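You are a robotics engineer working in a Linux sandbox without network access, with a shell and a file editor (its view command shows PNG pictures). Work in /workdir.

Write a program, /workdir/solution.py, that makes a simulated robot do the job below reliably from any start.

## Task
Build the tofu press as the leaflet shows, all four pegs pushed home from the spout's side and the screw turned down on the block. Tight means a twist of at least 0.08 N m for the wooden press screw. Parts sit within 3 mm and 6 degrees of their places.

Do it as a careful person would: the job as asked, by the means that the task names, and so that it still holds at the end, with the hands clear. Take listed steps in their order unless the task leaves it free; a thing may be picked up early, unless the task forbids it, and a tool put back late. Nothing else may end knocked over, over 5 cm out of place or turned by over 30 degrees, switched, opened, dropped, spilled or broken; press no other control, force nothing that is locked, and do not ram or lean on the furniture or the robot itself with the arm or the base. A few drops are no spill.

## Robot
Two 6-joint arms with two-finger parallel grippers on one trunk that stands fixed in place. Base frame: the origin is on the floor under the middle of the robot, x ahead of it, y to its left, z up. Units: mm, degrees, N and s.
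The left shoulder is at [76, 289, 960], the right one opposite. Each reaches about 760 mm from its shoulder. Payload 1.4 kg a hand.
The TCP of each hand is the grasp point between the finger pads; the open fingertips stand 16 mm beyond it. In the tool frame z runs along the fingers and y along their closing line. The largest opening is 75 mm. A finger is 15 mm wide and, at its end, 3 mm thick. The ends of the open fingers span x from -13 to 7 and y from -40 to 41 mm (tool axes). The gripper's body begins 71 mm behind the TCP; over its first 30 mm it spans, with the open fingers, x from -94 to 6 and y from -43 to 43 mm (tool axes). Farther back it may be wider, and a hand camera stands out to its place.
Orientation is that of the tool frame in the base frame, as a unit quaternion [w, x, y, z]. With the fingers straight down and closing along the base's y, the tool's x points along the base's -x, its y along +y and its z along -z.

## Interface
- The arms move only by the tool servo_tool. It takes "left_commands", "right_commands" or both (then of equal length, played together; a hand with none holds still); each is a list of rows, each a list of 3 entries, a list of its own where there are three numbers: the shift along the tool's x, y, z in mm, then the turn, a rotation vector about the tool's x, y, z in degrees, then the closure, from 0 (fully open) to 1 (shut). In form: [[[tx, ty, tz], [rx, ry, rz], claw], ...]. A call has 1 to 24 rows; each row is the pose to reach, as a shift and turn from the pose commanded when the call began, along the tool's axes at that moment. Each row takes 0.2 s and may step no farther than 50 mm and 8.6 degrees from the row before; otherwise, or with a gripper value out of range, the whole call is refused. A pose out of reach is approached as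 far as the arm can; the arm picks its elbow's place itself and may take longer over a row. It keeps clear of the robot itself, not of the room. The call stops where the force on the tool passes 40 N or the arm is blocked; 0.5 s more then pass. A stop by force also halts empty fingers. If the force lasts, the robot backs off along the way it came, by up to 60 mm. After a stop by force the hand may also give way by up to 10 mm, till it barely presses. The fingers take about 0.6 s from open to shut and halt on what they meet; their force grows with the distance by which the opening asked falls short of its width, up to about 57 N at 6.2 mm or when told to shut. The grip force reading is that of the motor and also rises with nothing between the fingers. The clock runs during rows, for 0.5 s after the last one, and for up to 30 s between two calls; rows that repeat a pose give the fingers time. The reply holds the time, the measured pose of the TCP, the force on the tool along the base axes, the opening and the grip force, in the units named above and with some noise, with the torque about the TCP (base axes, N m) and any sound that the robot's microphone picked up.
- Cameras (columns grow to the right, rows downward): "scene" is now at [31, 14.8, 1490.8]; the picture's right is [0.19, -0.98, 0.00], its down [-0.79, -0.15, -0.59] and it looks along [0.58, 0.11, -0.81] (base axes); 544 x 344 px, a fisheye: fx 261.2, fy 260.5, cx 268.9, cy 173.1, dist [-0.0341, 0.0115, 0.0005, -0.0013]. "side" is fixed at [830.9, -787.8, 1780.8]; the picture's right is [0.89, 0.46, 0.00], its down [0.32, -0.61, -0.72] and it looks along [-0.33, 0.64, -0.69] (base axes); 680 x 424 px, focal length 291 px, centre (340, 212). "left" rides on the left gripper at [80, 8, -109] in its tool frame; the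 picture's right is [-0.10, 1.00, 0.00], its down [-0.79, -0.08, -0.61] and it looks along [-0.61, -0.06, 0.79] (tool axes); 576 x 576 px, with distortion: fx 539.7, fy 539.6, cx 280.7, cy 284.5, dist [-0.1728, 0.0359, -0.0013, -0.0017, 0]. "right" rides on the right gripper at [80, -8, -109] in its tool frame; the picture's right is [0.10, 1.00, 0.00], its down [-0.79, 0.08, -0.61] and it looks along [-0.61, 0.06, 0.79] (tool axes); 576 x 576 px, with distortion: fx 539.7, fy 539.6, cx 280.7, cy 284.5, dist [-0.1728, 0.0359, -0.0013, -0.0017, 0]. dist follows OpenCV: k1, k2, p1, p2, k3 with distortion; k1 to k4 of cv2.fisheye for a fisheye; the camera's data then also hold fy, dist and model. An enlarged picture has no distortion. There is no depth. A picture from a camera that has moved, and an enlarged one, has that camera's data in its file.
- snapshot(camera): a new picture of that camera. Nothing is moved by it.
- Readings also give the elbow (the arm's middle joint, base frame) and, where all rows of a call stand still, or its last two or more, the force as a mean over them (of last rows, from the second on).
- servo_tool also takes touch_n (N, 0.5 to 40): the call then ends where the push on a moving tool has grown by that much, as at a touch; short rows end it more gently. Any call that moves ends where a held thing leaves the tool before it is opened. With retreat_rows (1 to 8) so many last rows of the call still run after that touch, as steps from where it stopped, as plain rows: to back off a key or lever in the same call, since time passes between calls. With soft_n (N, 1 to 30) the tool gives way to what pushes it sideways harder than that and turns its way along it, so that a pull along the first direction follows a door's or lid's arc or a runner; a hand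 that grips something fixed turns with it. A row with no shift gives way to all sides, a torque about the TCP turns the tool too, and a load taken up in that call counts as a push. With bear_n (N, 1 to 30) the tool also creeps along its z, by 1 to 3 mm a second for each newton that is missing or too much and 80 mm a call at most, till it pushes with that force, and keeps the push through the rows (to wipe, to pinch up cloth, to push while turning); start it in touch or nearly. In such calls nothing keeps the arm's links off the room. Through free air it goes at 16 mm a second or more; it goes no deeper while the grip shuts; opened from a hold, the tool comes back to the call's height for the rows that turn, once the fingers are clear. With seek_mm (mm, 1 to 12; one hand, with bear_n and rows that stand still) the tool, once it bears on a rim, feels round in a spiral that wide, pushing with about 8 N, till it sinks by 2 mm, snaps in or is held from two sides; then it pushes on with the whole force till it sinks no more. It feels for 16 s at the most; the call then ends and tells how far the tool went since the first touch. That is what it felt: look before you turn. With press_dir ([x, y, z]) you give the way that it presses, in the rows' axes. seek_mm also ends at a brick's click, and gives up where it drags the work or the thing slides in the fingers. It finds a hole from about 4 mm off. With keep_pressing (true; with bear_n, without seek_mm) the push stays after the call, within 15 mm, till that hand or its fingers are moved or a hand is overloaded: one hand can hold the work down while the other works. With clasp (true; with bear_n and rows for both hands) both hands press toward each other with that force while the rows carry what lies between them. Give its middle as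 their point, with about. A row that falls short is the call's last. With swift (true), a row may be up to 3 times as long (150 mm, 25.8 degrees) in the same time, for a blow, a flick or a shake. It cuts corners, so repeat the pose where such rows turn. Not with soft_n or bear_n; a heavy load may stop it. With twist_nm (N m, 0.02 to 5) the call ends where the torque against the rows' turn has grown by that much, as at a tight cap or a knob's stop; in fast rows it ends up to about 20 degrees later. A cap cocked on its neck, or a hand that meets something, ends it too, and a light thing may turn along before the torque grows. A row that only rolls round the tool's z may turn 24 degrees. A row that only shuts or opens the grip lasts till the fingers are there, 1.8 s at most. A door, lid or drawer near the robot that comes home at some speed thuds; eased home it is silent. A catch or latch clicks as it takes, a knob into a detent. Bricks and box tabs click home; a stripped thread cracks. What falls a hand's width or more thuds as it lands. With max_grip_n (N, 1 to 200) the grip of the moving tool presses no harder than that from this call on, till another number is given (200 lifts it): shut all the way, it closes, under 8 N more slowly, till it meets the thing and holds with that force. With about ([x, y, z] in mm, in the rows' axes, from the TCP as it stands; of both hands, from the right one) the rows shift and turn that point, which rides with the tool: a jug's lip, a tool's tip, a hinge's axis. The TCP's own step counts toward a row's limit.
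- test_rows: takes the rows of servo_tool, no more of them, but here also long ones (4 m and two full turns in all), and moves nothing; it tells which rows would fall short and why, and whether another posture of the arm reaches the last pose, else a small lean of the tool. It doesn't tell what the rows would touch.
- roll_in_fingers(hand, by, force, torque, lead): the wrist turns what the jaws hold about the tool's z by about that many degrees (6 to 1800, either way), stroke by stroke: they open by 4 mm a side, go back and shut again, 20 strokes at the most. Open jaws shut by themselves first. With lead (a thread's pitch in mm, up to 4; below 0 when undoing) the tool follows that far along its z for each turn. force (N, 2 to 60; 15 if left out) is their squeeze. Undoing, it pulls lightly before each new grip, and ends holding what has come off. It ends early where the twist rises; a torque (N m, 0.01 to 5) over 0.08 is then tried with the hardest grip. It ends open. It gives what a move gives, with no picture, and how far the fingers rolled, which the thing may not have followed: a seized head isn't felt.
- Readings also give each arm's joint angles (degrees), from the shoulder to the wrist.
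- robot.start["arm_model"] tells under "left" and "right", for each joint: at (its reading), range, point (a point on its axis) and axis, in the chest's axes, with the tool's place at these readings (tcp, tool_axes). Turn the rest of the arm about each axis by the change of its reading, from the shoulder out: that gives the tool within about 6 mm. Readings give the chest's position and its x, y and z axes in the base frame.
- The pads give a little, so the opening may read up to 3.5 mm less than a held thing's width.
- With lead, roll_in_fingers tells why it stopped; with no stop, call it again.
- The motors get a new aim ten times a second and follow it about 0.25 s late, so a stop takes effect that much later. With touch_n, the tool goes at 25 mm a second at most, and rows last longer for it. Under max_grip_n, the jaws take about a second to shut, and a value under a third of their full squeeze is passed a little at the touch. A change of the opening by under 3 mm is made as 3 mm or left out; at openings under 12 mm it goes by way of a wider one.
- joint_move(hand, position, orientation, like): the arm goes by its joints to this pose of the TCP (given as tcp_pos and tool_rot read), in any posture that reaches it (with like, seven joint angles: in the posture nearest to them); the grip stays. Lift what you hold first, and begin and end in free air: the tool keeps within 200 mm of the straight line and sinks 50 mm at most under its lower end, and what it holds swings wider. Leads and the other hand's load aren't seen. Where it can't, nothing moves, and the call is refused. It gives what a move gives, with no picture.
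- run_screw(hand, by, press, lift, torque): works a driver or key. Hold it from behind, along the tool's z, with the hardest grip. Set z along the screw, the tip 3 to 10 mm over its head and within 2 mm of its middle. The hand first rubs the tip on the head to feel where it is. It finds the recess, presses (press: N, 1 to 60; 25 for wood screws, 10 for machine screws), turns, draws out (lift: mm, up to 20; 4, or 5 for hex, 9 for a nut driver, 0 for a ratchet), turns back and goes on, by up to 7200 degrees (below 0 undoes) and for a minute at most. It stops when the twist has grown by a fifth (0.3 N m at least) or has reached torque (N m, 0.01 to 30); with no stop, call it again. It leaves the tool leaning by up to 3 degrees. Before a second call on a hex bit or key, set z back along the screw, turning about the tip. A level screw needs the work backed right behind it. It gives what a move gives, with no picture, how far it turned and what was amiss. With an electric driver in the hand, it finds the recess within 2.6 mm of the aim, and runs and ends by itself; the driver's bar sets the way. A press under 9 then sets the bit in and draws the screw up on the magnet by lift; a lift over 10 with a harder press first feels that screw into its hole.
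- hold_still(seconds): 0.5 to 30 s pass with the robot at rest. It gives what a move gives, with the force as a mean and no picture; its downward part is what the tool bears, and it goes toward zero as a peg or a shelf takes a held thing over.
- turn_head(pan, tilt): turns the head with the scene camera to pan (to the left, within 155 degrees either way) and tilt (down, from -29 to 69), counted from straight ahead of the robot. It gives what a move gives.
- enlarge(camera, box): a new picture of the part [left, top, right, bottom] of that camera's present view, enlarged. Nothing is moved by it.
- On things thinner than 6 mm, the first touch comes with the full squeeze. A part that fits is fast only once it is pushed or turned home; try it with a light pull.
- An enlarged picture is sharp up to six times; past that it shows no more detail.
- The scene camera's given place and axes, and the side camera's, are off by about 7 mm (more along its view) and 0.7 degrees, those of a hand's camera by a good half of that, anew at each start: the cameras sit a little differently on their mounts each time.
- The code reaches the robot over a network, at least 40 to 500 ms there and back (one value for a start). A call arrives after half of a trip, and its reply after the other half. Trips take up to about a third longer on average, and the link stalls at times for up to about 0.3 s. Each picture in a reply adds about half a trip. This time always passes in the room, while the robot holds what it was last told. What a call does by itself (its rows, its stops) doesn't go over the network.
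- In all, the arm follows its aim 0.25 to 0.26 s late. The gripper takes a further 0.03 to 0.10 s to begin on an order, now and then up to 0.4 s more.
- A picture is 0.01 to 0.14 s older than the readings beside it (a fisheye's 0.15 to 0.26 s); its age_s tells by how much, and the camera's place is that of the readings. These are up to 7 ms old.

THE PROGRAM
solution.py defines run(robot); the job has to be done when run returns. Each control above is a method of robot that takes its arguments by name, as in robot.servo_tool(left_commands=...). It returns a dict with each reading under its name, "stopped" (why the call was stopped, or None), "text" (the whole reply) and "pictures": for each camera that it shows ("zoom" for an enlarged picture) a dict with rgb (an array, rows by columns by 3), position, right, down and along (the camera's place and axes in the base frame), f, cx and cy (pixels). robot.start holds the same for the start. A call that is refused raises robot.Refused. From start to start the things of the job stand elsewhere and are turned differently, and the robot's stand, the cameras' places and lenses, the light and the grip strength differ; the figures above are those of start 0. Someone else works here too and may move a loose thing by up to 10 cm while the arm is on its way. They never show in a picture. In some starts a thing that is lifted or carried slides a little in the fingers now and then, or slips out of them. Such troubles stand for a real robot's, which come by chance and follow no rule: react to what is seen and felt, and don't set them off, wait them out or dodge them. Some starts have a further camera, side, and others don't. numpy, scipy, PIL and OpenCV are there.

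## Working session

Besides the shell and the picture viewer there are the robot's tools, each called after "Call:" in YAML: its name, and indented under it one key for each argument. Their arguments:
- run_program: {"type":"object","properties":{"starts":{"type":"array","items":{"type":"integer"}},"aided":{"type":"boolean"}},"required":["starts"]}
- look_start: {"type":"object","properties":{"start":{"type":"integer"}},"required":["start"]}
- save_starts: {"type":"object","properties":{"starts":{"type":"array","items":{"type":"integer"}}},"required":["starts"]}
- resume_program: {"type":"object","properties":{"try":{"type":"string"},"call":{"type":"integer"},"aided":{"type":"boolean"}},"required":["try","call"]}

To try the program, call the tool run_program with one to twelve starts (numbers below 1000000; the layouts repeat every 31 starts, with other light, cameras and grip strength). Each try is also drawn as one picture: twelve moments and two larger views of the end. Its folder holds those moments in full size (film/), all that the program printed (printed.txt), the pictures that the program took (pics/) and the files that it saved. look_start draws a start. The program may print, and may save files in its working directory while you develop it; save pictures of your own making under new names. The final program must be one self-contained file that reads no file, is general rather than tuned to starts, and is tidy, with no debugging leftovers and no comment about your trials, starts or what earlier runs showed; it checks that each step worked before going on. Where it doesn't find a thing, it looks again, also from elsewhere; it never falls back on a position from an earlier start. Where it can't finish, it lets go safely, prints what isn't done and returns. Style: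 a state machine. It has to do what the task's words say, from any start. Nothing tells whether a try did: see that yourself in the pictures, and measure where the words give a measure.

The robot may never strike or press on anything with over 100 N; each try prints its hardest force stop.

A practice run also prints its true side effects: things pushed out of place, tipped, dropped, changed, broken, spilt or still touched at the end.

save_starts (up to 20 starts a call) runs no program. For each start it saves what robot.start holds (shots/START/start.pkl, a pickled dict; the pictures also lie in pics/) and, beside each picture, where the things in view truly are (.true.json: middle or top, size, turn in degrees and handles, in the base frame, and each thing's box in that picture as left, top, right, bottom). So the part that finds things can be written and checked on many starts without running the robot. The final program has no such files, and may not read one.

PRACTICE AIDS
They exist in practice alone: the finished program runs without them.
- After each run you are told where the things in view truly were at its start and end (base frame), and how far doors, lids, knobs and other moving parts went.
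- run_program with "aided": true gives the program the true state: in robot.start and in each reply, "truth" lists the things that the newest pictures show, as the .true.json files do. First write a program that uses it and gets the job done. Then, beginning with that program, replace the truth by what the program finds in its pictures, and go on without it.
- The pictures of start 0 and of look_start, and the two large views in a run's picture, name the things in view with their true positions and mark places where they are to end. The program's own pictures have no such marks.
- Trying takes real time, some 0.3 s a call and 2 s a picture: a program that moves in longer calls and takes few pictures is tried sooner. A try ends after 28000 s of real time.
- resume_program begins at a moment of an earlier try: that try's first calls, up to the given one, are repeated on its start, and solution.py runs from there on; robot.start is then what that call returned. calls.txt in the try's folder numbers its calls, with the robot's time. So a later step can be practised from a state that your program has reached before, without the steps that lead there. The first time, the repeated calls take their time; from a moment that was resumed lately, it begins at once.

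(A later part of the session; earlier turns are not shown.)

```bash
cd /workdir; cat src/60*
```

```text
# ---------------------------------------------------------------- the leaflet's steps

class Step:
    """One part's place in the press, and how it gets there.

    It enters so many mm (depth) before its seat. With a lean (degrees toward x and toward y), one corner goes
    in first, well inside the opening (inset), and is then led to the walls. Hosts are (earlier step, point):
    the place follows where those parts truly are at these points. Gates are depths at which it meets more edges.
    """

    def __init__(self, kind, at, depth, corner=(0, 0), lean=(0, 0), inset=(0, 0), hosts=(), gates=(), way=-EZ):
        self.kind, self.place, self.depth, self.way = KIND[kind], frame(at), depth, way
        self.corner, self.lean, self.inset, self.hosts, self.gates = vec(*corner), vec(*lean), vec(*inset), hosts, gates
        self.signs = list(itertools.product(*[BOTH if angle else (1,) for angle in lean]))
        self.turns = frames(np.zeros(3), about(2, np.arange(0, 360, 20))) if kind == "screw" else self.kind.turns
        self.tip, self.shorts = (vec(70, 0, 0), (0, 12, depth - 22)) if kind == "peg" else (vec(0, 0, 0), (0,))
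        self.tips = np.array([self.tip + np.append(self.corner * signs, 0) for signs in itertools.product(BOTH, BOTH)])

    def pose(self, left, signs=(1, 1), inset=0.0, lean=0.0):
        """The part's pose relative to its seat with so many mm left to go, and these shares of inset and lean."""
        toward_x, toward_y = lean * self.lean * signs
        T = turned(np.eye(4), (-toward_y, toward_x, 0), np.append(self.corner * signs, 0))
        return shifted(T, np.append(-inset * self.inset * signs, 0) - left * self.way)

    def hover(self, signs, height=4.0):
        return self.pose(self.depth + height, signs, 1, 1)

    def entry(self, signs):
        """The poses from the hover to where the part is caught in the opening."""
        if not self.lean.any():
            return [self.pose(self.depth - 6)]
        bite = max((self.corner * np.radians(self.lean))[self.lean > 0].min(), 2)
        return [self.pose(self.depth - bite - down, signs, inset, lean) for down, inset, lean in
                ((0, 1, 1), (2, -0.8, 1), (3, -0.8, 0.55), (4.5, -0.7, 0.15), (5.5, 0, 0))]


def leaflet():
    steps = [Step("long board", (x, 0, 18), 8, (6, 95), (14, 1.5), (3, 2.5)) for x in (GROOVE_X, -GROOVE_X)]
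    sides = steps[:2]
    steps += [Step("end board", (0, y, 26), 60, (70, 6), (0, 12), (0, 3), gates=(30,),
                   hosts=[(side, vec(side.place[0, 3], y, 70)) for side in sides]) for y in (-SLOT_Y, SLOT_Y)]
    steps += [Step(kind, (0, 0, z), 86 - z, (39, 64), (8, 5), (3, 3)) for kind, z in (("grate", 26), ("lid", 42))]
    steps += [Step("block", (0, 0, 92), 9, hosts=[(steps[-1], vec(0, 0, 96))])]
    posts = [Step("upright", (0, y, 18), 41, (10, 17), (10, 7), (3, 3)) for y in (SOCKET_Y, -SOCKET_Y)]
    steps += posts + [Step("peg", (-40.7, y, 43), 50, gates=(39, 19), way=EX) for y in (-SOCKET_Y, SOCKET_Y)]
    beam = Step("beam", (0, 0, 127), 49, (10.7, 136.7), (10, 0), (-3, 0),
                hosts=[(post, vec(0, post.place[1, 3], 176)) for post in posts])
    steps += [beam] + [Step("peg", (-41, post.place[1, 3], 154), 39, way=EX,
                            hosts=[(post, vec(0, post.place[1, 3], 154))]) for post in posts[::-1]]
    return steps + [Step("screw", (0, 0, 130.5), 18.5, hosts=[(beam, vec(0, 0, 149))])]


STEPS = leaflet()
BLOCK_STEP = next(step for step in STEPS if step.kind.name == "block")


# ---------------------------------------------------------------- choosing grips and ways

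Move = collections.namedtuple("Move", "cost arm part grip width start end signs short", defaults=[0])
Ends = collections.namedtuple("Ends", "costs routes twins")
DOWN, FINGERTIP = np.diag([-1.0, 1, -1]), vec(-4, 0, 16)


class Planner:
    """Finds an arm and a grip that suit both where a part lies and where it is to go."""
    STANDOFF, LIFT, ROOM, RAKE, PEEK = 42.0, 24.0, 18.0, 48.0, 34.0
    AWKWARD = 9.0

    def __init__(self, world):
        self.world, self.daring = world, 0

    def free(self, arm, poses, balls, bodies, enough=8.0):
        """For some tool poses, the distance of the wrist and of balls that ride with the tool from the bodies and the table."""
        centres = np.hstack([spheres[:, :3] @ T[:, :3, :3].transpose(0, 2, 1) + T[:, None, :3, 3]
                             for T, spheres in ((poses, balls), (arm.wrist(poses), WRIST_BALLS))])
        radii = np.append(balls[:, 3], WRIST_BALLS[:, 3])
        above = centres[..., 2] - self.world.table.pose[2, 3]
        before = np.polyval(self.world.edge, centres[..., 1]) - 20 - centres[..., 0]
        table = np.where(before > 0, np.hypot(before, np.maximum(above, 0)), above) - radii
        return np.minimum(table.min(1), self.world.clearance(centres, radii, bodies, enough))

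    def rate(self, arm, part, rest, routes, local, widths):
        """Drawback, by route, twin and grip, of holding a part at rest and along a route of poses."""
        poses = rest @ local
        stations = [poses, poses @ frame((0, 0, -self.STANDOFF))] + [T @ local for route in routes for T in route]
        stations = np.array(stations)
        q, room = arm.solve(stations)
        tilt = np.degrees(np.arccos(-np.clip(stations[..., 2, 2], -1, 1)))
        costs = 0.2 * np.maximum(18 - room, 0) + 0.04 * np.maximum(tilt - 45, 0) + 0.1 * np.maximum(q[..., 0] - 55, 0)
        costs[(room < 6.5 - 1.5 * self.daring) | (tilt > 85) | (q[..., 0] > 88)] = np.inf
        owners = np.repeat(np.arange(len(routes)), [len(route) for route in routes])
        alive = np.isfinite(costs[:2].max(0)) & np.any([np.isfinite(costs[2:][owners == k].max(0)) for k in range(len(routes))], 0)
        bodies = self.world.obstacles(part)
        for index, station in enumerate(stations):
            if index == 2:
                bodies = [body for body in bodies if part not in body.chain()]
            for width in np.unique(widths):
                chosen = alive & (widths == width) & np.isfinite(costs[index])
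                if chosen.any():
                    free = self.free(arm, station[chosen], hand_balls(width + 7 * (index < 2)), bodies)
                    costs[index][chosen] += np.where(free < 0.8 - 1.5 * self.daring, np.inf, 0.5 * np.maximum(5 - free, 0))
            if index < 2:
                alive &= np.isfinite(costs[index])
        costs[:, ~alive] = np.inf
        return np.array([np.vstack([costs[:2], costs[2:][owners == k]]).max(0) for k in range(len(routes))])

    def ends(self, part, rest, routes, turns, wanted=None):
        """For each arm and grip: the least drawback, and the route and twin that have it."""
        grips, widths, _ = part.kind.grips
        costs, choices = np.full((2, len(grips)), np.inf), np.zeros((2, len(grips), 2), int)
        for k, arm in enumerate(self.world.arms):
            chosen = np.arange(len(grips)) if wanted is None else np.flatnonzero(wanted[k])
            if len(chosen):
                rated = self.rate(arm, part, rest, routes, turns[:, None] @ grips[chosen], widths[chosen])
                flat = rated.reshape(-1, len(chosen))
                costs[k, chosen], choices[k, chosen] = flat.min(0), np.transpose(np.unravel_index(flat.argmin(0), rated.shape[:2]))
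        return Ends(costs, choices[..., 0], turns[choices[..., 1]])

    def resting(self, part, pose, wanted=None):
        return self.ends(part, pose, [[shifted(pose, self.LIFT * EZ)]], part.kind.turns, wanted)

    def seated(self, part, step, seat, wanted=None, short=0):
        routes = [[seat @ T for T in [step.hover(signs, 14)] + step.entry(signs)[::4]] for signs in step.signs]
        return self.ends(part, seat @ step.pose(short), routes, step.turns, wanted)

    def _best(self, part, first, last, end=np.eye(4), signs=(None,)):
        grips, widths, drawbacks = part.kind.grips
        total = first.costs + last.costs + drawbacks + part.grudges
        k, g = np.unravel_index(total.argmin(), total.shape)
        if np.isinf(total[k, g]):
            return None
        return Move(total[k, g], self.world.arms[k], part, grips[g], widths[g], first.twins[k, g],
                    end @ last.twins[k, g], signs[last.routes[k, g]])

    def direct(self, part, step, seat, first):
        """A move straight into a seat, if there is one. A peg may be left short of it, to be pushed home."""
        moves = {short: self._best(part, first, self.seated(part, step, seat, np.isfinite(first.costs), short), signs=step.signs)
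                 for short in step.shorts}
        moves = [move._replace(cost=move.cost + (short / 10) ** 2, short=short) for short, move in moves.items() if move]
        return min(moves, key=lambda move: move.cost, default=None)

    def _handiest(self, part, stations, openings, drawbacks):
        """Among columns of tool poses near a part, the one that an empty hand reaches best: the arm and the column."""
        bodies = self.world.obstacles(part)
        free = np.min([[self.free(arm, poses, hand_balls(opening), bodies) for poses, opening in zip(stations, openings)]
                       for arm in self.world.arms], 1)
        rooms = np.array([arm.solve(stations)[1].min(0) for arm in self.world.arms])
        costs = np.where((rooms > 5) & (free > 1), 0.2 * np.maximum(22 - rooms, 0) + np.maximum(6 - free, 0) + drawbacks, np.inf)
        if np.isinf(costs.min()):
            raise Trouble(f"the {part.name} is out of reach")
        k, column = np.unravel_index(costs.argmin(), costs.shape)
        return self.world.arms[k], column

    def poke(self, peg):
        """The arm, and the tool's pose in the frame of a peg's seat, whose shut fingertips push the peg home."""
        angles = np.array(list(itertools.product(range(-45, 46, 15), (-24, -12, 0, 12, 24), (50, 60, 70, 80))))
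        R = about(0, angles[:, 0]) @ about(2, angles[:, 1]) @ about(1, -angles[:, 2]) @ DOWN
        local = frames(-R @ FINGERTIP, R)
        stations = np.array([self.world.seat(peg.step) @ frame((-back, 0, 0)) @ local for back in (0, 26, 50)])
        arm, column = self._handiest(peg, stations, (0, self.PEEK, self.PEEK), np.abs(angles - (0, 0, 72)) @ (0.01, 0.05, 0.08))
        return arm, local[column]

    def spots(self, part, R, lane, margin):
        """Some free places at which a part could be laid in this attitude, the handiest first."""
        world, kind = self.world, part.kind
        spots = np.array([(x, y, 0.0) for x in range(260, 640, 12) for y in range(-700, 701, 12)])
        reach = np.abs((kind.shape.corners - kind.centre) @ R.T).max(0)[:2] + margin
        grid = np.array([(x, y, 0) for x in np.linspace(-reach[0], reach[0], int(reach[0] / 5))
                         for y in np.linspace(-reach[1], reach[1], int(reach[1] / 5))])
        grid = grid[kind.shape.distance((grid + 3 * EZ - np.ptp(kind.shape.corners @ R[2]) / 2 * EZ) @ R + kind.centre) < margin + 2]
        spots = spots[[cv2.pointPolygonTest(world.top, (x, y), True) > reach.max() for x, y, _ in spots]]
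        spots = spots[(spots[:, 1] + reach[1] < lane[0]) | (spots[:, 1] - reach[1] > lane[1]) | (spots[:, 0] - reach[0] > lane[2])]
        ranges = np.min([np.linalg.norm(spots[:, :2] - arm.root[:2], axis=1) for arm in world.arms], 0)
        noise = world.rng.uniform(0, 160, len(spots))
        spots = spots[np.argsort(np.abs(ranges - 360) + 0.3 * np.linalg.norm((spots - part.middle)[:, :2], axis=1) + noise)]
        spots[:, 2] = world.level(spots)
        spots = spots[np.ptp(world.level((spots[:, None] + grid).reshape(-1, 3)).reshape(len(spots), -1), axis=1) < 1]
        for height in (2.5, 12):
            if len(spots):
                spots = spots[world.clearance(spots[:, None] + grid + height * EZ, np.zeros(1), world.obstacles(part), 3) > 2]
        return spots[np.unique(np.int32(np.linspace(0, 1, 16) ** 2 * (len(spots) - 1)))] if len(spots) else spots

    def stopover(self, part, onward, lane, first, limit=np.inf):
        """A move to a free place from which one of the onward grips can take the part, with less drawback than a limit."""
        wanted, found = np.isfinite(first.costs) | (onward + part.kind.grips[2] < limit), []
        attitudes = [R for R in part.kind.attitudes if part.kind.steady(R)]
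        attitudes = attitudes[::len(attitudes) // 24 + 1]
        for margin in (15, 7):
            for spots in itertools.zip_longest(*[self.spots(part, R, lane, margin) for R in attitudes]):
                for pose in [part.kind.resting(R, spot) for R, spot in zip(attitudes, spots) if spot is not None]:
                    there = self.resting(part, pose, wanted)
                    move = self._best(part, first, there, pose)
                    later = (there.costs + onward + part.kind.grips[2] + part.grudges).min()
                    if move and later < limit:
                        found.append(move._replace(cost=move.cost + later))
                if len(found) > 5 and min(move.cost for move in found) < 8 + len(found) / 10:
                    break
            if found:
                return min(found, key=lambda move: move.cost)
        return None

    def aside(self, move):
        """A move that lays a part down with the grip that holds it now."""
        grips = move.part.kind.grips[0]
        costs = np.full((2, len(grips)), np.inf)
        costs[self.world.arms.index(move.arm), (grips == move.grip).all((1, 2))] = 0
        first = Ends(costs, np.zeros(costs.shape, int), np.broadcast_to(np.eye(4), costs.shape + (4, 4)))
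        return self.stopover(move.part, costs, self.lane(), first)

    @staticmethod
    def resent(move):
        """Make the grips that are like a failed one less welcome."""
        grips, widths, _ = move.part.kind.grips
        move.part.grudges = move.part.grudges + 2.5 * (widths == move.width) * (grips[:, :3, 2] @ move.grip[:3, 2] > 0.9)

    def rests(self, part):
        """The part as it lies; and a standing board rocked toward the robot, as the fingers will rock it."""
        T = part.world()
        if part.name not in ("long board", "end board") or T[2, 2] < 0.9 or part.parent is not self.world.table:
            return [T]
        axis = T[:3, 1] if part.name == "long board" else T[:3, 0]
        return [T, turned(T, -9 * axis * np.sign(axis[1]), T[:3, 3] + 7 * EZ)]

    def starts(self, part):
        """How each grip could take a part from where it is."""
        for rest in self.rests(part):
            first = self.resting(part, rest)
            if np.isfinite(first.costs).any():
                break
        return first._replace(twins=inverse(part.world()) @ rest @ first.twins)

    def toward(self, parts, step, berth=None):
        """The next move that brings one of some like parts nearer to a step's place, and the step if that move completes it."""
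        seat, firsts = self.world.seat(step, berth), {part: self.starts(part) for part in parts}
        parts = sorted((part for part in parts if np.isfinite(firsts[part].costs).any()), key=lambda part: part.middle[0])
        moves = [self.direct(part, step, seat, firsts[part]) for part in parts if berth is None]
        move = min(filter(None, moves), key=lambda move: move.cost + 0.02 * move.part.middle[0], default=None)
        if parts and (move is None or move.cost > self.AWKWARD):
            onward = np.min([self.seated(parts[0], step, seat, None, short).costs + (short / 10) ** 2 for short in step.shorts], 0)
            for part in [move.part] if move else parts:
                detour = self.stopover(part, onward, self.lane(berth), firsts[part], move.cost - 2.5 if move else np.inf)
                if detour:
                    return detour, None
        return move, step

    def away(self, part, berth):
        """A move that takes a loose part out of the way, to where it can be taken for its step."""
        step = next(step for step in STEPS if step.kind is part.kind and not self.world.holder(step))
        return self.toward([part], step, berth)[0]

    def lane(self, berth=None):
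        """What is to stay free for the base: from y to y, and up to which x."""
        x, y = np.array([T[:2, 3] for T in (self.world.base.world(), berth) if T is not None]).T
        return y.min() - 172, y.max() + 172, x.max() + 100

    def berth(self):
        """Where the base is to stand so that an arm reaches all of the press; None if it stands well."""
        world, now = self.world, self.world.base.world()

        def stretch(T):
            return min(length((T[:3, 3] - arm.root)[:2]) for arm in world.arms)

        poses = []
        for y in now[1, 3] + np.arange(-60, 61, 5):
            yaw = np.mean([heading(tray.world()[:3, 0]) for tray in world.trays])
            poses.append(frame((max(np.polyval(world.edge, y) + 100, 462), y, now[2, 3]), turn(yaw * EZ)))
        balls = world.base.kind.balls
        free = world.clearance(np.array([carry(T, balls[:, :3]) for T in poses]), balls[:, 3], world.trays)
        costs = [5 * max(14 - room, 0) + 0.3 * abs(T[1, 3] - now[1, 3]) + max(stretch(T) - 470, 0) for T, room in zip(poses, free)]
        best = poses[np.argmin(costs)]
        leeway = 30 if world.holder(STEPS[0]) else 17
        good = max(abs(now[0, 3] - best[0, 3]), stretch(now) - max(stretch(best), 470), 1.5 * abs(gap(now, best)[1][2])) < leeway
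        return None if good else best

    def blockers(self, berth):
        """Loose parts in the way of the base and of the hand that draws it, the nearest to the robot first."""
        world = self.world
        sweep = Shape("honey", add=[box((-170, 85), 155, (0, 60))])
        ghosts = [Fixture(sweep, world.table, inverse(world.table.pose) @ between(world.base.world(), berth, share))
                  for share in np.linspace(0, 1.08, 6)]
        return sorted((part for part in world.lying() if world.spacing(part, part.world(), ghosts) < 8), key=lambda part: part.middle[0])

    def neighbours(self, part):
        """Loose parts that crowd a part, the closest first."""
        spacings = {other: self.world.spacing(other, other.world(), [part]) for other in self.world.lying() if other is not part}
        return sorted((other for other in spacings if spacings[other] < 19), key=spacings.get)

    def haul(self, berth):
        base = self.world.base
        route = [between(base.world(), berth, share) for share in (0.5, 1)]
        first = self.ends(base, base.world(), [route + [berth @ frame((-35, 0, 0))]], base.kind.turns)
        return self._best(base, first, first, berth)

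    def hook(self, part):
        """The arm and the tool's pose with which to rake a part nearer, and by how much."""
        world, T, best = self.world, part.world(), (0, None)
        if len(self.rests(part)) > 1 or np.isfinite(self.resting(part, T).costs).any():
            return None
        for arm, axis, tilt in itertools.product(world.arms, [a for a in range(3) if abs(T[2, a]) < 0.5], (25, 35, 45, 55)):
            toward = unit((arm.root - part.middle) * (1, 1, 0))
            inward = unit(T[:3, axis] * (1, 1, 0)) * np.sign(T[:3, axis] @ toward)
            offsets = carry(T, part.shape.corners) - part.middle
            edge = part.middle + inward * (offsets @ inward).min() + offsets[:, 2].max() * EZ
            R = turn(heading(-inward) * EZ) @ turn(-tilt * EY) @ DOWN
            pose = frame(edge - 5 * inward - R @ vec(7, 0, 16 - 11 / np.cos(np.radians(tilt))), R)
            ghost = np.array([carry(shifted(T, d * inward), part.kind.balls[:, :3]) for d in range(10, 111, 10)])
            others = [body for body in world.obstacles(part) if body not in world.trays]
            inland = (ghost[..., 0] - np.polyval(world.edge, ghost[..., 1])).min(1) > 40
            pull = 10 * np.argmin(np.append(inland & (world.clearance(ghost, part.kind.balls[:, 3], others) > 9), False))
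            room = arm.solve(np.array([pose, shifted(pose, 40 * EZ), shifted(pose, pull * inward)]))[1].min()
            free = self.free(arm, pose[None], hand_balls(self.RAKE), world.obstacles(part))[0]
            worth = (inward @ toward) * pull * (room > 8) * (free > -2) * (1 - tilt / 200 + min(free, 5) / 20)
            if worth > max(best[0], 15):
                best = worth, (arm, part, pose, (pull + 6) * inward)
        return best[1]

    def stroke(self, screw):
        """The grip from which the screw can be turned the farthest; the move's end is that turn in degrees."""
        grips, widths, drawbacks = screw.kind.grips
        sweeps, T, moves = np.arange(0, 151, 10), screw.world(), []
        for arm in self.world.arms:
            routes = [[turned(T, -sweep * EZ)] for sweep in sweeps]
            costs = np.maximum.accumulate(self.rate(arm, screw, T, routes, screw.kind.turns[:, None] @ grips, widths))
            costs += drawbacks + screw.grudges + 1.5 * arm.parked - sweeps[:, None, None] / 18
            s, t, g = np.unravel_index(costs.argmin(), costs.shape)
            moves.append(Move(costs[s, t, g], arm, screw, grips[g], widths[g], screw.kind.turns[t], sweeps[s], None))
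        move = min(moves, key=lambda move: move.cost)
        if np.isinf(move.cost) or move.end < 20:
            raise Trouble("the screw is out of reach")
        return move

    def opening(self, move, pose, slack=0.0):
        """The opening that leaves the fingers the most room at a tool pose; behind their tips they may do with less."""
        world, gaps = self.world, np.arange(3.0, 10.1)
        stations = np.array([pose @ frame((0, 0, -back)) for back in (0, 8, 16, 25)])
        bodies = world.obstacles(move.part) + [Fixture(move.part.shape, world.table, inverse(world.table.pose) @ pose @ inverse(move.grip))]
        hands = [hand_balls(move.width + 2 * g) for g in gaps]
        free = [self.free(move.arm, stations, balls - np.outer(balls[:, 2] < 8, (0, 0, 0, slack)), bodies, 12).min()
                for balls in hands]
        return min(move.width + 2 * gaps[np.argmax(free + 0.15 * gaps)], Arm.OPEN)

    @staticmethod
    def brink(move):
        """How far back from its grip the tool is when the fingertips are just short of the part."""
        backs = np.arange(0, Planner.STANDOFF)
        tips = [vec(x, 0, 16 - back) for back in backs for x in (-5, 7)]
        return backs[np.flatnonzero(move.part.shape.distance(carry(move.grip, np.array(tips))) < 4).max() // 2] + 1

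    def _raised(self, arm, q, height):
        """The posture with the tool higher, and drawn in as far as the arm needs."""
        T = shifted(arm.forward(q), height * EZ)
        inward = unit((arm.root - T[:3, 3]) * (1, 1, 0))
        postures, room = arm.solve(np.array([shifted(T, inward * d) for d in range(0, 200, 8)]))
        return postures[np.argmax(room > 4)] if height and room.max() > 4 else q

    def way(self, arm, goal, opening):
        """Postures (raised, maybe drawn back, raised over the goal, the goal) that lead there without touching anything."""
        first, later = (hand_balls(round(width)) for width in (arm.width, arm.width if arm.held else opening))
        if arm.held:
            first = later = np.vstack([first, np.c_[carry(arm.held.pose, arm.held.kind.balls[:, :3]), arm.held.kind.balls[:, 3]]])
        bodies, heights = self.world.obstacles(arm.held), (0, 20, 45, 75, 110, 160, 220)

        def free(start, end, balls):
            return self.free(arm, arm.forward(np.array([start] + arm.spaced(start, [end], 18, 7))), balls, bodies, self.ROOM + 2)

        ups, costs = [[self._raised(arm, q, h) for h in heights] for q in (arm.q, goal)], []
        for q, raised, balls in zip((arm.q, goal), ups, (first, later)):
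            rooms = [free(q, up, balls) for up in raised]
            costs.append([h + 60 * max(min(room[0], self.ROOM) - 2.5 - room.min(), 0) for h, room in zip(heights, rooms)])
        best, balls = (np.inf,), first if later is first else np.vstack([first, later])
        for i, j in sorted(itertools.product(range(len(heights)), repeat=2), key=lambda pair: costs[0][pair[0]] + costs[1][pair[1]]):
            if costs[0][i] + costs[1][j] >= best[0]:
                break
            room = free(ups[0][i], ups[1][j], balls).min()
            best = min(best, (costs[0][i] + costs[1][j] + 30 * max(self.ROOM - room, 0), i, j, room))
        a, b, room = ups[0][best[1]], ups[1][best[2]], best[3]
        corners = [a, b, goal]
        for back, share in itertools.product((10, 20, 32), (0.5, 0.85, 0.15)):
            via = a + share * (b - a) - vec(0, back, 0, 0, 0, 0)
            if room < 10 and min(arm.linkage.room(via), arm.off_trunk(via)) > 3:
                detour = min(free(a, via, balls).min(), free(via, b, balls).min())
                if detour > room + 1:
                    room, corners = detour, [a, via, b, goal]
        return corners
```

```bash
cd /workdir; cat src/70*
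```

```text
# ---------------------------------------------------------------- handling the parts

def wound(T, angle):
    """The screw's pose after a clockwise turn."""
    return shifted(turned(T, -angle * EZ), -angle * PITCH / 360 * EZ)


class Hands:
    """What the arms can do: go somewhere, take hold, fit a part, let go."""
    TIGHT_LAG = 2.2

    def __init__(self, world):
        self.world, self.planner = world, Planner(world)

    def travel(self, arm, goal, opening):
        """Go through free air to a posture, slowing down at each corner of the way; the fingers move once they are clear."""
        path, last = [], arm.q
        for k, corner in enumerate(self.planner.way(arm, goal, opening)):
            if np.abs(corner - last).max() > 0.1:
                count = int(1.25 * len(arm.spaced(last, [corner], 44, 7.6))) + 2
                share = np.arange(1, count + 1) / count
                path += list(last + (corner - last) * (share - np.sin(2 * np.pi * share) / 4 / np.pi)[:, None])
            last = corner
            if k == 0 and not arm.held and abs(opening - arm.width) > 2:
                arm.follow(path)
                path, arm.claw = [], 1 - opening / arm.OPEN
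        arm.follow(path)
        if arm.held:
            self.check_hold(arm)
            arm.held.shake([1.5, 0.1, 1.5, 0.2, 2.5, 0.2])

    def park(self, arm):
        if not arm.parked:
            self.travel(arm, arm.parking, arm.width)

    def clear(self, arm):
        """Let go of anything between the fingers, draw them back and park."""
        if not arm.parked:
            arm.ease()
            arm.held = None
            if arm.claw == 1 and arm.width > 3:
                arm.jaws(arm.width + 14)
            arm.glide([arm.pose @ frame((0, 0, -Planner.STANDOFF))], 8, free=False)
            self.park(arm)

    def go(self, arm, pose, opening=0.0):
        """Bring the tool to a pose, with the other arm out of the way."""
        goal, room = arm.solve(pose)
        if room < -3:
            raise Trouble(f"the {arm.name} arm does not reach")
        for other in self.world.arms:
            if other is not arm:
                self.park(other)
        self.travel(arm, goal, opening)

    def check_hold(self, arm):
        if arm.width < arm.span - 2.5:
            raise Trouble(f"the {arm.held.name} has slipped out of the {arm.name} hand")

    def confirm(self, arm, part):
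        """Look at a part with a hand; if that does not bear it out, or the base where it shows, with the head as well."""
        world = self.world
        scores = {world.base: 1, part: 0, **world.look(arm, watch=[part])}
        for body in dict.fromkeys([part, world.base]):
            if scores[body] < body.least and world.look(None, body.middle, watch=[body]).get(body, 0) < body.least:
                raise Trouble(f"the {body.name} is not where it was expected")
        return scores

    def take(self, move):
        """Put the open fingers around a part, as it is seen from near by, and shut them on it.

        Tells whether it did; it does not if the part turns out to lie otherwise than the plan had it.
        """
        arm, part = move.arm, move.part
        if part.parent is self.world.table:
            part.shake([1.5, 1.5, 0, 0, 0, 1.5])
        offset, planned = move.start @ move.grip, carry(part.world(), part.kind.probes)

        def tool(back=0.0):
            return part.world() @ offset @ frame((0, 0, -back))

        opening, brink = self.planner.opening(move, tool(), 3.5), self.planner.brink(move)
        self.go(arm, tool(Planner.STANDOFF), opening)
        self.confirm(arm, part)
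        if np.abs(carry(part.world(), part.kind.probes) - planned).max() > 9:
            return False
        arm.glide([tool(brink)], 5)
        self.confirm(arm, part)
        arm.settle(tool(brink), vec(3, 3, 3) - 1.8 * np.abs(tool()[:3, 1]), 3)
        for back in np.linspace(brink, 0, 2 + (opening < move.width + 15))[1:]:
            arm.glide([tool(back)], 6)
            short = length(gap(tool(back), arm.pose)[0])
            if short > np.clip(brink - back - 9, 6, 10):
                raise Trouble(f"the {arm.name} hand has met something on its way to the {part.name}")
        arm.settle(tool(0 if short < 6 else short + 1), 2.2, 2)
        arm.jaws(0)
        if not -5 < arm.width - move.width < 2.5:
            arm.jaws(opening)
            raise Trouble(f"the {arm.name} hand has missed the {part.name}")
        arm.span = arm.width
        if part.parent is self.world.table and part is not self.world.base:
            seen = inverse(arm.pose) @ tool()
            pinched = frame(seen[:3, 3] * (1, 0, 1), turn(turn_of(seen) * EY))
            part.put(arm.pose @ pinched @ inverse(move.grip), [1.2, 0.25, max(short - 3, 1.2), 0.5, 2, 0.5], arm.hand, np.zeros(3))
            arm.held, part.origin = part, part.world()
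        return True

    def lift(self, arm, height=Planner.LIFT):
        arm.load = arm.held.kind.weight
        arm.glide([shifted(arm.pose, height * EZ)], 6)
        self.check_hold(arm)
        self.confirm(arm, arm.held)

    def let_go(self, move):
        """Open the fingers and draw them back the way they point."""
        arm = move.arm
        arm.ease()
        arm.held = None
        arm.jaws(self.planner.opening(move, arm.pose))
        arm.glide([arm.pose @ frame((0, 0, -Planner.STANDOFF))], 8, free=False)

    def lay_down(self, move):
        arm, part = move.arm, move.part

        def tool(height):
            return shifted(move.end, height * EZ) @ inverse(part.pose)

        self.go(arm, tool(Planner.LIFT))
        self.confirm(arm, part)
        arm.glide([tool(5)], 6)
        arm.glide([tool(-2.5)], 2.5, free=False)
        if (arm.pose - tool(0))[2, 3] > 8:
            raise Trouble(f"something lies where the {part.name} was to be laid")
        self.world.lay(part, part.world(), 2, 2)
        self.let_go(move)
        self.confirm(arm, part)

    def drag(self, move):
        """Slide the base, held by a socket, over the table."""
        arm, base = move.arm, self.world.base
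        offset = inverse(arm.pose) @ base.world()
        for _ in range(3):
            shift, rot = gap(base.world(), move.end)
            if length(shift[:2]) < 15 and abs(rot[2]) < 7:
                break
            weight = BASE_WEIGHT + sum(part.kind.weight for part in self.world.parts if part.parent is base)
            arm.glide([move.end @ inverse(offset)], 9, push=(0.68 * weight * unit(shift * (1, 1, 0)), offset[:3, 3]), free=False)
            self.world.lay(base, arm.pose @ offset, 4, 3)
        self.let_go(move)
        self.confirm(arm, base)

    def rake(self, arm, part, pose, pull):
        """Hook the open fingers behind a part that is too far to be gripped, and draw it nearer."""
        def tool(height):
            return shifted(part.world() @ offset, height * EZ)

        offset = inverse(part.world()) @ pose
        self.go(arm, tool(40), Planner.RAKE)
        self.confirm(arm, part)
        arm.glide([tool(24)], 5)
        arm.settle(tool(24), 2.0, 2)
        arm.glide([tool(0)], 6)
        start = arm.pose
        arm.glide([shifted(tool(0), pull)], 9, push=(0.8 * unit(pull), vec(0, 0, 12)), free=False)
        moved = (arm.pose[:3, 3] - start[:3, 3]) * (1, 1, 0)
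        self.world.lay(part, shifted(part.world(), moved - 8 * unit(pull)), 5, 5)
        arm.glide([shifted(arm.pose, 4 * EZ - 6 * unit(pull)), shifted(arm.pose, 45 * EZ)], 8)
        self.confirm(arm, part)

    def push_home(self, peg):
        """Push a peg that is caught in its hole with the shut fingertips, ever harder, until its head is home."""
        world = self.world
        arm, local = self.planner.poke(peg)

        def tool(back):
            return world.seat(peg.step) @ frame((-back, 0, 0)) @ local

        def left():
            return -(inverse(world.seat(peg.step)) @ arm.pose @ inverse(local))[0, 3]

        self.go(arm, tool(world.left(peg) + 26), Planner.PEEK)
        self.confirm(arm, peg)
        arm.jaws(0)
        arm.glide([tool(world.left(peg) + 7)], 5)
        arm.settle(tool(world.left(peg) + 7), 2.0, 3, FINGERTIP[None])
        for force in (1, 3, 6, 9):
            arm.glide([tool(-1.5)], 4, push=(force * world.seat(peg.step)[:3, 0], FINGERTIP), free=False)
            if left() < 0.8 and force > 1:
                break
        rest = np.clip(left(), 0, max(world.left(peg), 0))
        peg.put(world.seat(peg.step) @ peg.step.pose(rest) @ peg.twin, [1.5, 0.4, 0.4, 0.5, 0.5, 0.5], world.base)
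        world.base.shake([1.5, 0.7, 0, 0, 0, 0.4])
        arm.glide([tool(rest + 26)], 6, free=False)
        arm.jaws(Planner.PEEK)
        self.confirm(arm, peg)

    def twist(self, move):
        """Turn the screw on by the wrist, in ever smaller steps as it nears the block. Tells whether it is tight.

        The wrist is a soft spring: once the screw stands, the tool lags behind its aim.
        """
        arm, screw, least = move.arm, move.part, self.TIGHT_LAG + 1
        grip, done, stands = inverse(screw.world()) @ arm.pose, 0.0, 0
        while stands < 2 and (stands or done < move.end - least):
            room = self.world.headroom() - done * PITCH / 360
            goal = done + (least if stands else max(min(25 * (room - 1.8), move.end - done), least))
            angles = np.linspace(done, goal, int((goal - done) / 15) + 2)[1:]
            arm.glide([wound(screw.world(), angle) @ grip for angle in angles], 11, push=(-0.5 * EZ, np.zeros(3)), free=False,
                      twist_nm=0.6 if goal - done > 2 * least else 5)
            done = -gap(screw.world() @ grip, arm.pose)[1][2]
            stands = stands + 1 if goal - done > self.TIGHT_LAG else 0
        screw.put(wound(screw.world(), done), [0.5, 0.5, 0.15, 0.5, 0.5, 3], self.world.base)
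        self.let_go(move)
        self.confirm(arm, screw)
        return stands > 0


class Fitting:
    """Brings a held part into its seat."""

    def __init__(self, hands, move, step):
        self.hands, self.world, self.move, self.step = hands, hands.world, move, step
        self.arm, self.part = move.arm, move.part
        self.signs, self.upset = move.signs, False

    def tool(self, relative):
        """The tool's pose that puts the part in a pose relative to its seat."""
        return self.world.seat(self.step) @ relative @ self.move.end @ inverse(self.part.pose)

    def relative(self):
        return inverse(self.world.seat(self.step)) @ self.part.world() @ inverse(self.move.end)

    def left(self):
        """How far the hindmost of the part's leading corners is from home."""
        return ((self.step.tips - carry(self.relative(), self.step.tips)) @ self.step.way).max()

    def beside(self):
        """Whether the part is beside its way rather than in it."""
        return np.abs((carry(self.relative(), self.step.tips) - self.step.tips) * (1 - np.abs(self.step.way))).max() > 7

    def tips(self):
        """The part's leading corners in the tool's frame."""
        return carry(self.part.pose @ inverse(self.move.end), self.step.tips)

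    def observe(self):
        """Look from two sides, and note whether a part that is to take this one has been upset."""
        scores = self.hands.confirm(self.arm, self.part)
        self.upset = any(scores.get(self.world.holder(host), 1) < 0.25 for host, _ in self.step.hosts)
        self.world.look(None, carry(self.arm.pose, self.tips().mean(0)))

    def align(self):
        step, arm = self.step, self.arm
        within = 1.6 + 1.2 * np.abs(step.way)
        arm.glide([self.tool(step.hover(self.signs))], 4)
        self.observe()
        arm.settle(self.tool(step.hover(self.signs)), within, 4, self.tips())

    def enter(self):
        self.arm.glide([self.tool(pose) for pose in self.step.entry(self.signs)], 2.5, free=False)

    def press(self, poses, force, pace=5.0):
        way = self.world.seat(self.step)[:3, :3] @ self.step.way
        self.arm.glide([self.tool(pose) for pose in poses], pace, push=(force * way, self.tips().mean(0)), free=False)
        self.hands.check_hold(self.arm)

    def wiggle(self, left, size):
        """Poses that circle and rock about the part's way."""
        first, second = np.roll(np.abs(self.step.way), 1), np.roll(np.abs(self.step.way), 2)
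        reach = max(self.step.corner.max(), 25)
        return [shifted(turned(self.step.pose(left), 40 * size / reach * np.sin(2 * angle) * self.step.way, self.step.tip),
                        size * (np.cos(angle) * first + np.sin(angle) * second))
                for angle in np.linspace(0, 2 * np.pi, 9)] + [self.step.pose(left)]

    def peck(self, gate):
        """Set the part down lightly on a gate's edges, a little to one side and the other, until it passes."""
        for offset in ((0, 0, 0), (1.4, 0.4, 0), (-1.4, -0.4, 0)):
            offset = offset + self.world.rng.normal(0, 0.5, 3) * (1, 0.6, 0)
            self.press([shifted(self.step.pose(gate + up), offset) for up in (3, 2.5, -6)], 0, 3)
            if self.left() < gate - 4:
                break

    def descend(self):
        """Go on in stages; where the part sticks, peck or wiggle and push harder. Tells whether it got home."""
        step, end = self.step, self.move.short
        stalls, stage, best = 0, 9, self.left()
        for _ in range(20):
            before = self.left()
            gate = max([gate for gate in step.gates if gate < before + 4], default=-np.inf)
            goal = max(before - stage, end - 1, gate - 6)
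            if not stalls:
                self.press([step.pose(goal)], 1.0 * (goal < end))
            elif self.part.name == "end board" and before < gate + 3:
                self.peck(gate)
            else:
                self.press(self.wiggle(max(before - 3, end - 1), 1.5 + min(stalls, 3)), 0.6 + stalls, 3)
            free = best - self.left() > (2.5 if stalls else max(0.6 * (before - goal), 2.5))
            stalls, stage, best = 0 if free else stalls + 1, 18 if free and not stalls else 9, min(best, self.left())
            if stalls % 2 or self.left() < end + 3:
                self.part.shake([0.5, 0.1, 0.5, 0.3, 1, 0.3])
                self.world.base.shake([0.4, 0.4, 0, 0, 0, 0.15])
                self.observe()
                if self.beside() or self.left() < end + 2.4 + 0.3 * stalls:
                    return not self.beside()
                best = max(best, self.left() - 1)
            if stalls >= (3 if self.upset or best > step.depth - 3 else 5):
                break
        return self.part.name == "peg" and self.left() < step.shorts[-1] + 4

    def withdraw(self):
        back = max(self.step.depth + 3 - self.left(), 0)
        start = self.relative() if self.beside() else self.step.pose(self.left())
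        self.arm.glide([self.tool(shifted(start, -back * self.step.way))], 5, free=False)

    def attempt(self):
        """One try from the hover; the part is drawn back out unless it got home."""
        home = False
        self.align()
        try:
            self.enter()
            home = self.descend()
        finally:
            if not home:
                self.withdraw()
        return home

    def run(self):
        self.hands.go(self.arm, self.tool(self.step.hover(self.signs, 14)))
        self.hands.confirm(self.arm, self.part)
        if not any(self.attempt() for _ in range(4) if not self.upset):
            raise Trouble(f"the {self.part.name} does not go in")
        home = self.world.seat(self.step) @ self.step.pose(max(self.left(), 0) * (self.part.name == "peg")) @ self.move.end
        self.part.put(between(self.part.world(), home, 0.7), [0.6, 0.6, 0.8, 0.5, 0.5, 0.5], self.world.base)
        self.part.step, self.part.twin, self.part.grudges = self.step, self.move.end, 0.0
        self.hands.let_go(self.move)
        self.hands.confirm(self.arm, self.part)
```

```bash
cd /workdir; cat src/80*; cat src/x_dev.py
```

```text
# ---------------------------------------------------------------- the state machine

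class Job:
    """Each state is a method that does its part and names the next state. Any trouble leads to recover."""
    MOST_TROUBLES, MOST_STATES = 16, 400

    def __init__(self, robot):
        self.world = World(robot)
        self.hands = Hands(self.world)
        self.planner = self.hands.planner
        self.state, self.move, self.step = "start", None, None
        self.states = self.troubles = self.fumbles = self.pushes = self.strokes = 0
        self.tight, self.unsure = False, []

    def run(self):
        while self.state:
            self.advance()
        self.report()

    def advance(self):
        self.states += 1
        try:
            self.state = getattr(self, self.state)()
        except (Trouble, self.world.robot.Refused, ValueError, IndexError, cv2.error) as trouble:
            print(f"{self.state}: {trouble}")
            if self.state in ("fetch", "fit", "lay_down", "tighten") and isinstance(self.move, Move):
                self.planner.resent(self.move)
            self.troubles += 1
            self.state = "recover" if self.troubles < self.MOST_TROUBLES + 5 else None

    def report(self):
        missing = [f"{step.kind.name} not fitted" for step in STEPS if not self.world.holder(step)]
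        missing += ["peg not home"] * len(self.proud(3)) + ["screw not tight"] * (not self.tight)
        print("Not done: " + ", ".join(missing) if missing else "The press is built and its screw is tight.")

    def proud(self, by):
        return [part for part in self.world.parts if part.name == "peg" and part.step and self.world.left(part) > by]

    def allowance(self):
        """How far a peg may stand out before it gets a push: more while the screw is under way, and after each push."""
        first, most = (2.1, 2.8) if self.tight else (3.5, 3.8) if self.strokes else (1.3, 3.8)
        return min(first + 0.2 * self.pushes, most)

    def start(self):
        for arm in self.world.arms:
            self.hands.park(arm)
        self.world.aim_head()
        self.world.survey()
        return "calibrate"

    def calibrate(self):
        """Learn how each camera sits on its hand and how the joints are off, by looking at the fingers and the kit."""
        world = self.world
        x, y, z = world.base.middle
        for arm in world.arms:
            for out, yaw, tilt, opening in ((60, 0, 0, 75), (40, 45, 15, 25), (-110, -35, 25, 50)):
                R = turn(yaw * arm.side * EZ) @ turn(-tilt * EY) @ DOWN
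                self.hands.go(arm, frame((min(x - 170, 400), y - arm.side * (170 + out), z + 150), R), opening)
                world.look(arm, fingers=True, tries=8)
        return "choose"

    def choose(self):
        """Plan the next move: push a peg home, bring the base to its berth, or take the leaflet's next step."""
        world, planner = self.world, self.planner
        self.move, self.fumbles = None, 0
        if self.troubles >= self.MOST_TROUBLES or self.states > self.MOST_STATES:
            return "finish"
        if world.changed:
            return "recover"
        if self.unsure or self.proud(self.allowance()):
            return "push_home"
        self.pushes = 0
        if self.tight:
            return "finish"
        if not world.base.known:
            raise Trouble("the base is not found")
        berth = planner.berth()
        if berth is not None:
            self.step = None
            for part in planner.blockers(berth)[:1]:
                self.move = planner.away(part, berth)
                return self.chosen(part)
            self.move = planner.haul(berth)
            if self.move:
                return "fetch"
        step = next((step for step in STEPS if not world.holder(step)), None)
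        if step is None:
            return "tighten"
        parts = [part for part in world.lying() if part.kind is step.kind]
        if not parts:
            self.step = step
            return "search"
        self.move, self.step = planner.toward(parts, step)
        return self.chosen(min(parts, key=lambda part: part.middle[0]))

    def chosen(self, part):
        """Go on with the planned move. Without one, rake the part nearer; failing that too, clear a neighbour away."""
        planner = self.planner
        if self.move:
            return "fetch"
        self.move = planner.hook(part)
        if self.move:
            return "rake"
        for other in planner.neighbours(part) * (planner.daring > 1):
            self.move, self.step = planner.away(other, self.world.base.world()), None
            if self.move:
                return "fetch"
        planner.daring, part.known = min(planner.daring + 1, 3), False
        raise Trouble(f"the {part.name} is out of reach")

    def search(self):
        """The next step's part is not found on the table: it may have fallen into its place."""
        part = next(part for part in self.world.parts if part.kind is self.step.kind and not part.known)
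        for arm in self.world.arms:
            self.hands.park(arm)
        self.world.suppose(part, self.step, self.world.SEEN + 0.08)
        if not part.known:
            raise Trouble(f"no {part.name} is found")
        return "choose"

    def rake(self):
        self.hands.rake(*self.move)
        return "choose"

    def fetch(self):
        if not self.hands.take(self.move):
            return "choose"
        if self.move.part is self.world.base:
            return "drag"
        self.hands.lift(self.move.arm)
        return "fit" if self.step else "lay_down"

    def drag(self):
        self.hands.drag(self.move)
        return "choose"

    def lay_down(self):
        self.hands.lay_down(self.move)
        return "choose"

    def fit(self):
        Fitting(self.hands, self.move, self.step).run()
        self.planner.daring = 0
        return "inspect" if self.world.astray(self.move.part) or self.step is STEPS[-1] else "choose"

    def push_home(self):
        peg = self.unsure.pop() if self.unsure else max(self.proud(0), key=self.world.left)
        self.pushes += 1
        self.hands.push_home(peg)
        if self.pushes > 5 and peg in self.proud(2.8):
            raise Trouble("the peg does not go home")
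        return "inspect" if self.tight and not self.unsure else "choose"

    def tighten(self):
        """One stroke of the screw. Turning works the beam's pegs out a little, so they get another push at the end."""
        world = self.world
        self.move = self.planner.stroke(world.holder(STEPS[-1]))
        self.strokes += 1
        if self.hands.take(self.move) and self.hands.twist(self.move):
            if world.headroom() > 4:
                raise Trouble("the screw sticks over the block")
            self.tight, self.unsure = True, [world.holder(step) for step in STEPS[-3:-1]]
        return "inspect" if self.tight or self.strokes % 4 == 0 else "choose"

    def inspect(self):
        for arm in self.world.arms:
            self.hands.park(arm)
        self.world.inspect()
        return "choose"

    def recover(self):
        """Lay down what a hand still holds, get the hands clear and take stock."""
        world, lost = self.world, None
        for arm in world.arms:
            if arm.held and (arm.width < arm.span - 2.5 or self.fumbles > 1):
                lost = arm.held
                world.loose(lost, False)
            elif arm.held:
                return "put_down"
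            self.hands.clear(arm)
        if lost and self.step and length((lost.middle - world.seat(self.step)[:3, 3])[:2]) < 60:
            world.suppose(lost, self.step, world.SURE)
        world.survey()
        return "inspect"

    def put_down(self):
        """Lay a part down at a free place, or else where it came from."""
        self.fumbles += 1
        self.move = (self.fumbles < 2 and self.planner.aside(self.move)) or self.move._replace(end=self.move.part.origin)
        self.hands.lay_down(self.move)
        return "recover"

    def finish(self):
        for arm in self.world.arms:
            self.hands.clear(arm)


def run(robot):
    Job(robot).run()


# ================================================================ development only
import pickle, time, os, io, traceback
np.set_printoptions(precision=1, suppress=True, linewidth=200)
_JQ = [cv2.IMWRITE_JPEG_QUALITY, 97, cv2.IMWRITE_JPEG_SAMPLING_FACTOR, cv2.IMWRITE_JPEG_SAMPLING_FACTOR_444]
def _table():
    t = {k: v for k, v in globals().items() if isinstance(v, (type, Shape, Step)) and k[0] != '_'}
    for n in ('KINDS', 'STEPS', 'FINGERS'):
        for i, v in enumerate(globals()[n]): t[(n, i)] = v
    return t
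_T = _table(); _I = {id(v): k for k, v in _T.items()}
def dumps(obj, robot):
    f = io.BytesIO(); p = pickle.Pickler(f, 4)
    p.persistent_id = lambda o: 'robot' if o is robot else _I.get(id(o))
    p.dump(obj); return f.getvalue()
def loads(data, robot):
    u = pickle.Unpickler(io.BytesIO(data)); u.persistent_load = lambda k: robot if k == 'robot' else _T[k]
    o = u.load(); w = o[0] if isinstance(o, tuple) else getattr(o, 'world', o); w.__dict__.setdefault('changed', False)
    for a in w.arms:
        if len(a.limbs) < 3: a.limbs.append(Fixture(WRIST, a.stand, inverse(a.stand.pose) @ a.wrist(a.pose))); a.covers.append(a.limbs[-1])
    return o
class Logged:
    def __init__(s, robot, n=0):
        s._r = robot; s.Refused = robot.Refused; s.start = robot.start; s.n = n; s.clock = 0; s.truth = None; s.lifts = 0; s.fresh = False
        s._f = open('log.pkl', 'wb'); s.txt = open('dev.txt', 'w'); s._put('start', {}, robot.start)
        os.makedirs('ov', exist_ok=True); os.makedirs('ck', exist_ok=True)
    def _put(s, name, kw, r):
        d = {k: v for k, v in r.items() if k != 'pictures'}; s.last = r; s.clock = r.get('clock', s.clock); d['n'] = s.n
        d['pictures'] = {k: dict({a: b for a, b in c.items() if a != 'rgb'}, jpg=cv2.imencode('.jpg', c['rgb'], _JQ)[1]) for k, c in r.get('pictures', {}).items()}
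        pickle.dump((name, kw, d, 0), s._f); s._f.flush()
    def say(s, *a): print('%4d %6.1f' % (s.n, s.clock), *a, file=s.txt, flush=True)
    def __getattr__(s, name):
        def call(**kw):
            try: r = getattr(s._r, name)(**kw)
            except s.Refused as e: s.say('REFUSED', name, e); raise
            s.n += 1; s._put(name, kw, r)
            if r.get('stopped'): s.say('STOPPED', r['stopped'])
            t = r.get('text', '')
            for line in t.split('\n'):
                if any(k in line.lower() for k in ('thud', 'click', 'crack', 'sound', 'heard')): s.say('SOUND', line[:200])
            return r
        return call
def overlay(picture, bodies, covers=(), text=''):
    im = np.clip(picture.rgb, 0, 255); im = (255 * (np.clip(im / np.percentile(im, 99), 0, 1)) ** 0.8).astype(np.uint8)
    m = Marks(picture, list(bodies), covers)
    if len(m.point):
        o, w = picture.edges_near(m, 4); q = (w * np.exp(-0.5 * (o / 1.3) ** 2)).max(1)
        for p, k in zip(m.pixel, q):
            cv2.circle(im, (int(p[0] * 16), int(p[1] * 16)), 14, (0, 255, 0) if k > .35 else (255, 0, 255), -1, cv2.LINE_AA, 4)
    cv2.putText(im, text, (3, 16), 0, .6, (0, 0, 0), 3); cv2.putText(im, text, (3, 16), 0, .6, (255, 255, 0), 1)
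    return im
def _wrap(cls, name):
    def deco(f):
        old = getattr(cls, name); setattr(cls, name, lambda s, *a, **k: f(old, s, *a, **k))
    return deco
def _rel(f):
    T = f.relative(); return 'rel %s %s tips %s' % (T[:3, 3], turn_of(T), carry(T, f.step.tip + np.append(f.step.corner * f.signs, 0)) - f.step.tip - np.append(f.step.corner * f.signs, 0))
def instrument():
    @_wrap(World, 'picture')
    def _(old, w, *a, **k):
        w.robot.pic = old(w, *a, **k); return w.robot.pic
    @_wrap(World, '_fitted')
    def _(old, w, *a, **k):
        fit = old(w, *a, **k); w.robot.fits.append(fit); return fit
    @_wrap(World, 'look')
    def _(old, w, arm=None, *a, **k):
        r = w.robot; r.fits = []; open('ck/l%04d.pkl' % (r.n + 1), 'wb').write(dumps((w, arm, a, k), r)); t = time.process_time()
        before = {p: p.pose for p in w.known()}; hand = arm and arm.pose
        v = old(w, arm, *a, **k); t = time.process_time() - t; sc = {}
        for f in r.fits:
            for b in f.count:
                if f.count[b] >= 10: sc[b] = f.scores()[b]
        moved = ' '.join('%s%s%s' % (p.name[:5], *gap(before[p], p.pose)) for p in before if np.abs(carry(before[p], p.shape.corners) - carry(p.pose, p.shape.corners)).max() > 1.5)
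        r.say('  look', arm.name if arm else 'head', '%.1fs' % t, ' '.join('%s%s%d' % (getattr(b, 'name', 'F').replace(' board', '').replace(' tray', '')[:5], ':' if v.get(b, 1) > getattr(b, 'least', 0) else '!', 100 * x) for b, x in sc.items()), 'hand %s%s' % gap(hand, arm.pose) if arm else '', '|', moved)
        covers = [c for o in w.arms for c in o.covers if o is not arm]
        im = overlay(r.pic, w.known() + (arm.fingers if arm else []), covers, '%d %s' % (r.n, r.job.state))
        cv2.imwrite('ov/%04d.jpg' % r.n, im[:, :, ::-1]); return v
    @_wrap(World, 'study')
    def _(old, w, tiles):
        r = w.robot; open('ck/s%04d.pkl' % r.n, 'wb').write(dumps(w, r)); before = {p: p.middle for p in w.known()}; t = time.process_time()
        old(w, tiles); t = time.process_time() - t
        r.say('  survey %.0fs missing' % t, [p.name for p in w.parts if not p.known], 'moved', [(p.name, p.middle - before[p]) for p in before if length(p.middle - before[p]) > 3])
        cv2.imwrite('ov/%04d_s.jpg' % r.n, overlay(Survey(w, tiles).picture, w.known(), [c for a in w.arms for c in a.covers])[:, :, ::-1])
    @_wrap(Arm, 'follow')
    def _(old, a, path, push=None, free=True, **k):
        if not len(path): return
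        try: old(a, path, push, free, **k)
        finally: a.world.robot.say('    move', a.name[0], len(path), 'err %s %s' % gap(a.forward(path[-1]), a.pose), 'push %s' % push[0] if push else '', 'bias', a.bias, 'F', vec(*a.world.robot.last.get(a.name + '_force', ())), 'Tz %s' % a.world.robot.last.get(a.name + '_ft_torque', [0] * 3)[2] if a.world.robot.job.state in ('tighten', 'wind') else '', 'w', a.width)
    @_wrap(Arm, 'jaws')
    def _(old, a, *x, **k):
        p = a.pose; old(a, *x, **k); a.world.robot.say('  jaws', x, '->', a.width, 'hand %s%s' % gap(p, a.pose))
    for name in ('align', 'enter', 'press', 'observe', 'withdraw'):
        @_wrap(Fitting, name)
        def _(old, f, *a, name=name, **k):
            out = old(f, *a, **k); f.world.robot.say('  ' + name.upper(), _rel(f)); return out
    @_wrap(Job, 'advance')
    def _(old, job):
        r = job.world.robot; open('ck/j%04d_%s.pkl' % (r.n, job.state), 'wb').write(dumps(job, r)); r.say(job.state.upper()); was, n = job.state, job.troubles
        old(job); m = job.move
        if was in ('inspect', 'wind', 'tighten'):
            w = job.world; sc = w.holder(STEPS[-1])
            r.say('STATE', 'pegs', vec(*[w.left(p) for p in w.parts if p.name == 'peg' and p.step]), 'room %.1f' % w.headroom() if sc else '', 'tight', job.tight)
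        if job.troubles > n: r.say('TROUBLE')
        if was == 'choose' and job.state == 'fetch':
            T = m.part.world() @ m.start @ m.grip
            r.say('PLAN', m.part.name, m.arm.name, 'cost %.1f w%d' % (m.cost, m.width), T[:3, 3], T[:3, 2], 'step', STEPS.index(job.step) if job.step in STEPS else None, m.signs, m.short)
        if was == 'tighten' and m:
            S = inverse(job.world.base.world()) @ m.part.world(); r.say('STROKE', m.arm.name, 'w%d sweep %d' % (m.width, m.end), S[:3, 3], turn_of(S))
        if was == 'fit' and job.troubles == n:
            r.say('SEATED', m.part.name, *gap(job.world.base.world() @ job.step.place @ m.end, m.part.world()))
    for name in [n for n, f in vars(Job).items() if callable(f) and n not in ('advance', 'run', '__init__', 'proud', 'chosen', 'report', 'allowance')]:
        @_wrap(Job, name)
        def _(old, job):
            try: return old(job)
            except (ValueError, IndexError, cv2.error): job.world.robot.say('TROUBLE: BUG', traceback.format_exc()); raise
    @_wrap(Arm, 'follow')
    def _(old, a, path, *x, **k):
        r = a.world.robot
        if a.held and r.job.state in ('fit', 'lay_down') and getattr(r, 'fresh', False) and len(path):
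            r.fresh = False; r.lifts = getattr(r, 'lifts', 0) + 1
            if DROP(r):
                old(a, path[:2 + r.lifts % 3]); r.say('TROUBLE: TEST DROP', a.held.name, a.held.middle); a.jaws(min(a.width + 25, 75)); a.send([a.aim] * 3); a.jaws(0)
                raise Trouble('test drop')
        return old(a, path, *x, **k)
    @_wrap(Hands, 'lift')
    def _(old, h, *a):
        old(h, *a); h.world.robot.fresh = True
    old_init = Trouble.__init__
    def init(s, *a): old_init(s, *a); _LOG[0].say('TROUBLE:', *a)
    Trouble.__init__ = init
_LOG = []
STOP = lambda job: False
AFTER = lambda job: None
RESUME = None
DROP = lambda r: False
def run(robot):
    instrument()
    if RESUME:
        import glob
        key = robot.start.get('clock')
        path = RESUME if isinstance(RESUME, str) else min(RESUME.items(), key=lambda kv: abs(kv[0] - key))[1]
        r = Logged(robot, int(os.path.basename(path)[1:5])); job = loads(open(path, 'rb').read(), r)
    else:
        r = Logged(robot); job = Job(r)
    _LOG.append(r); r.job = job
    try:
        while job.state and not STOP(job): job.advance()
        job.report(); AFTER(job)
    except Exception:
        r.say(traceback.format_exc()); print(traceback.format_exc()[-400:])
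    print('steps', sum(p.step is not None for p in job.world.parts), 'troubles', job.troubles, 'calls', r.n, 'clock', r.clock, 'cpu %.0f' % time.process_time())
```

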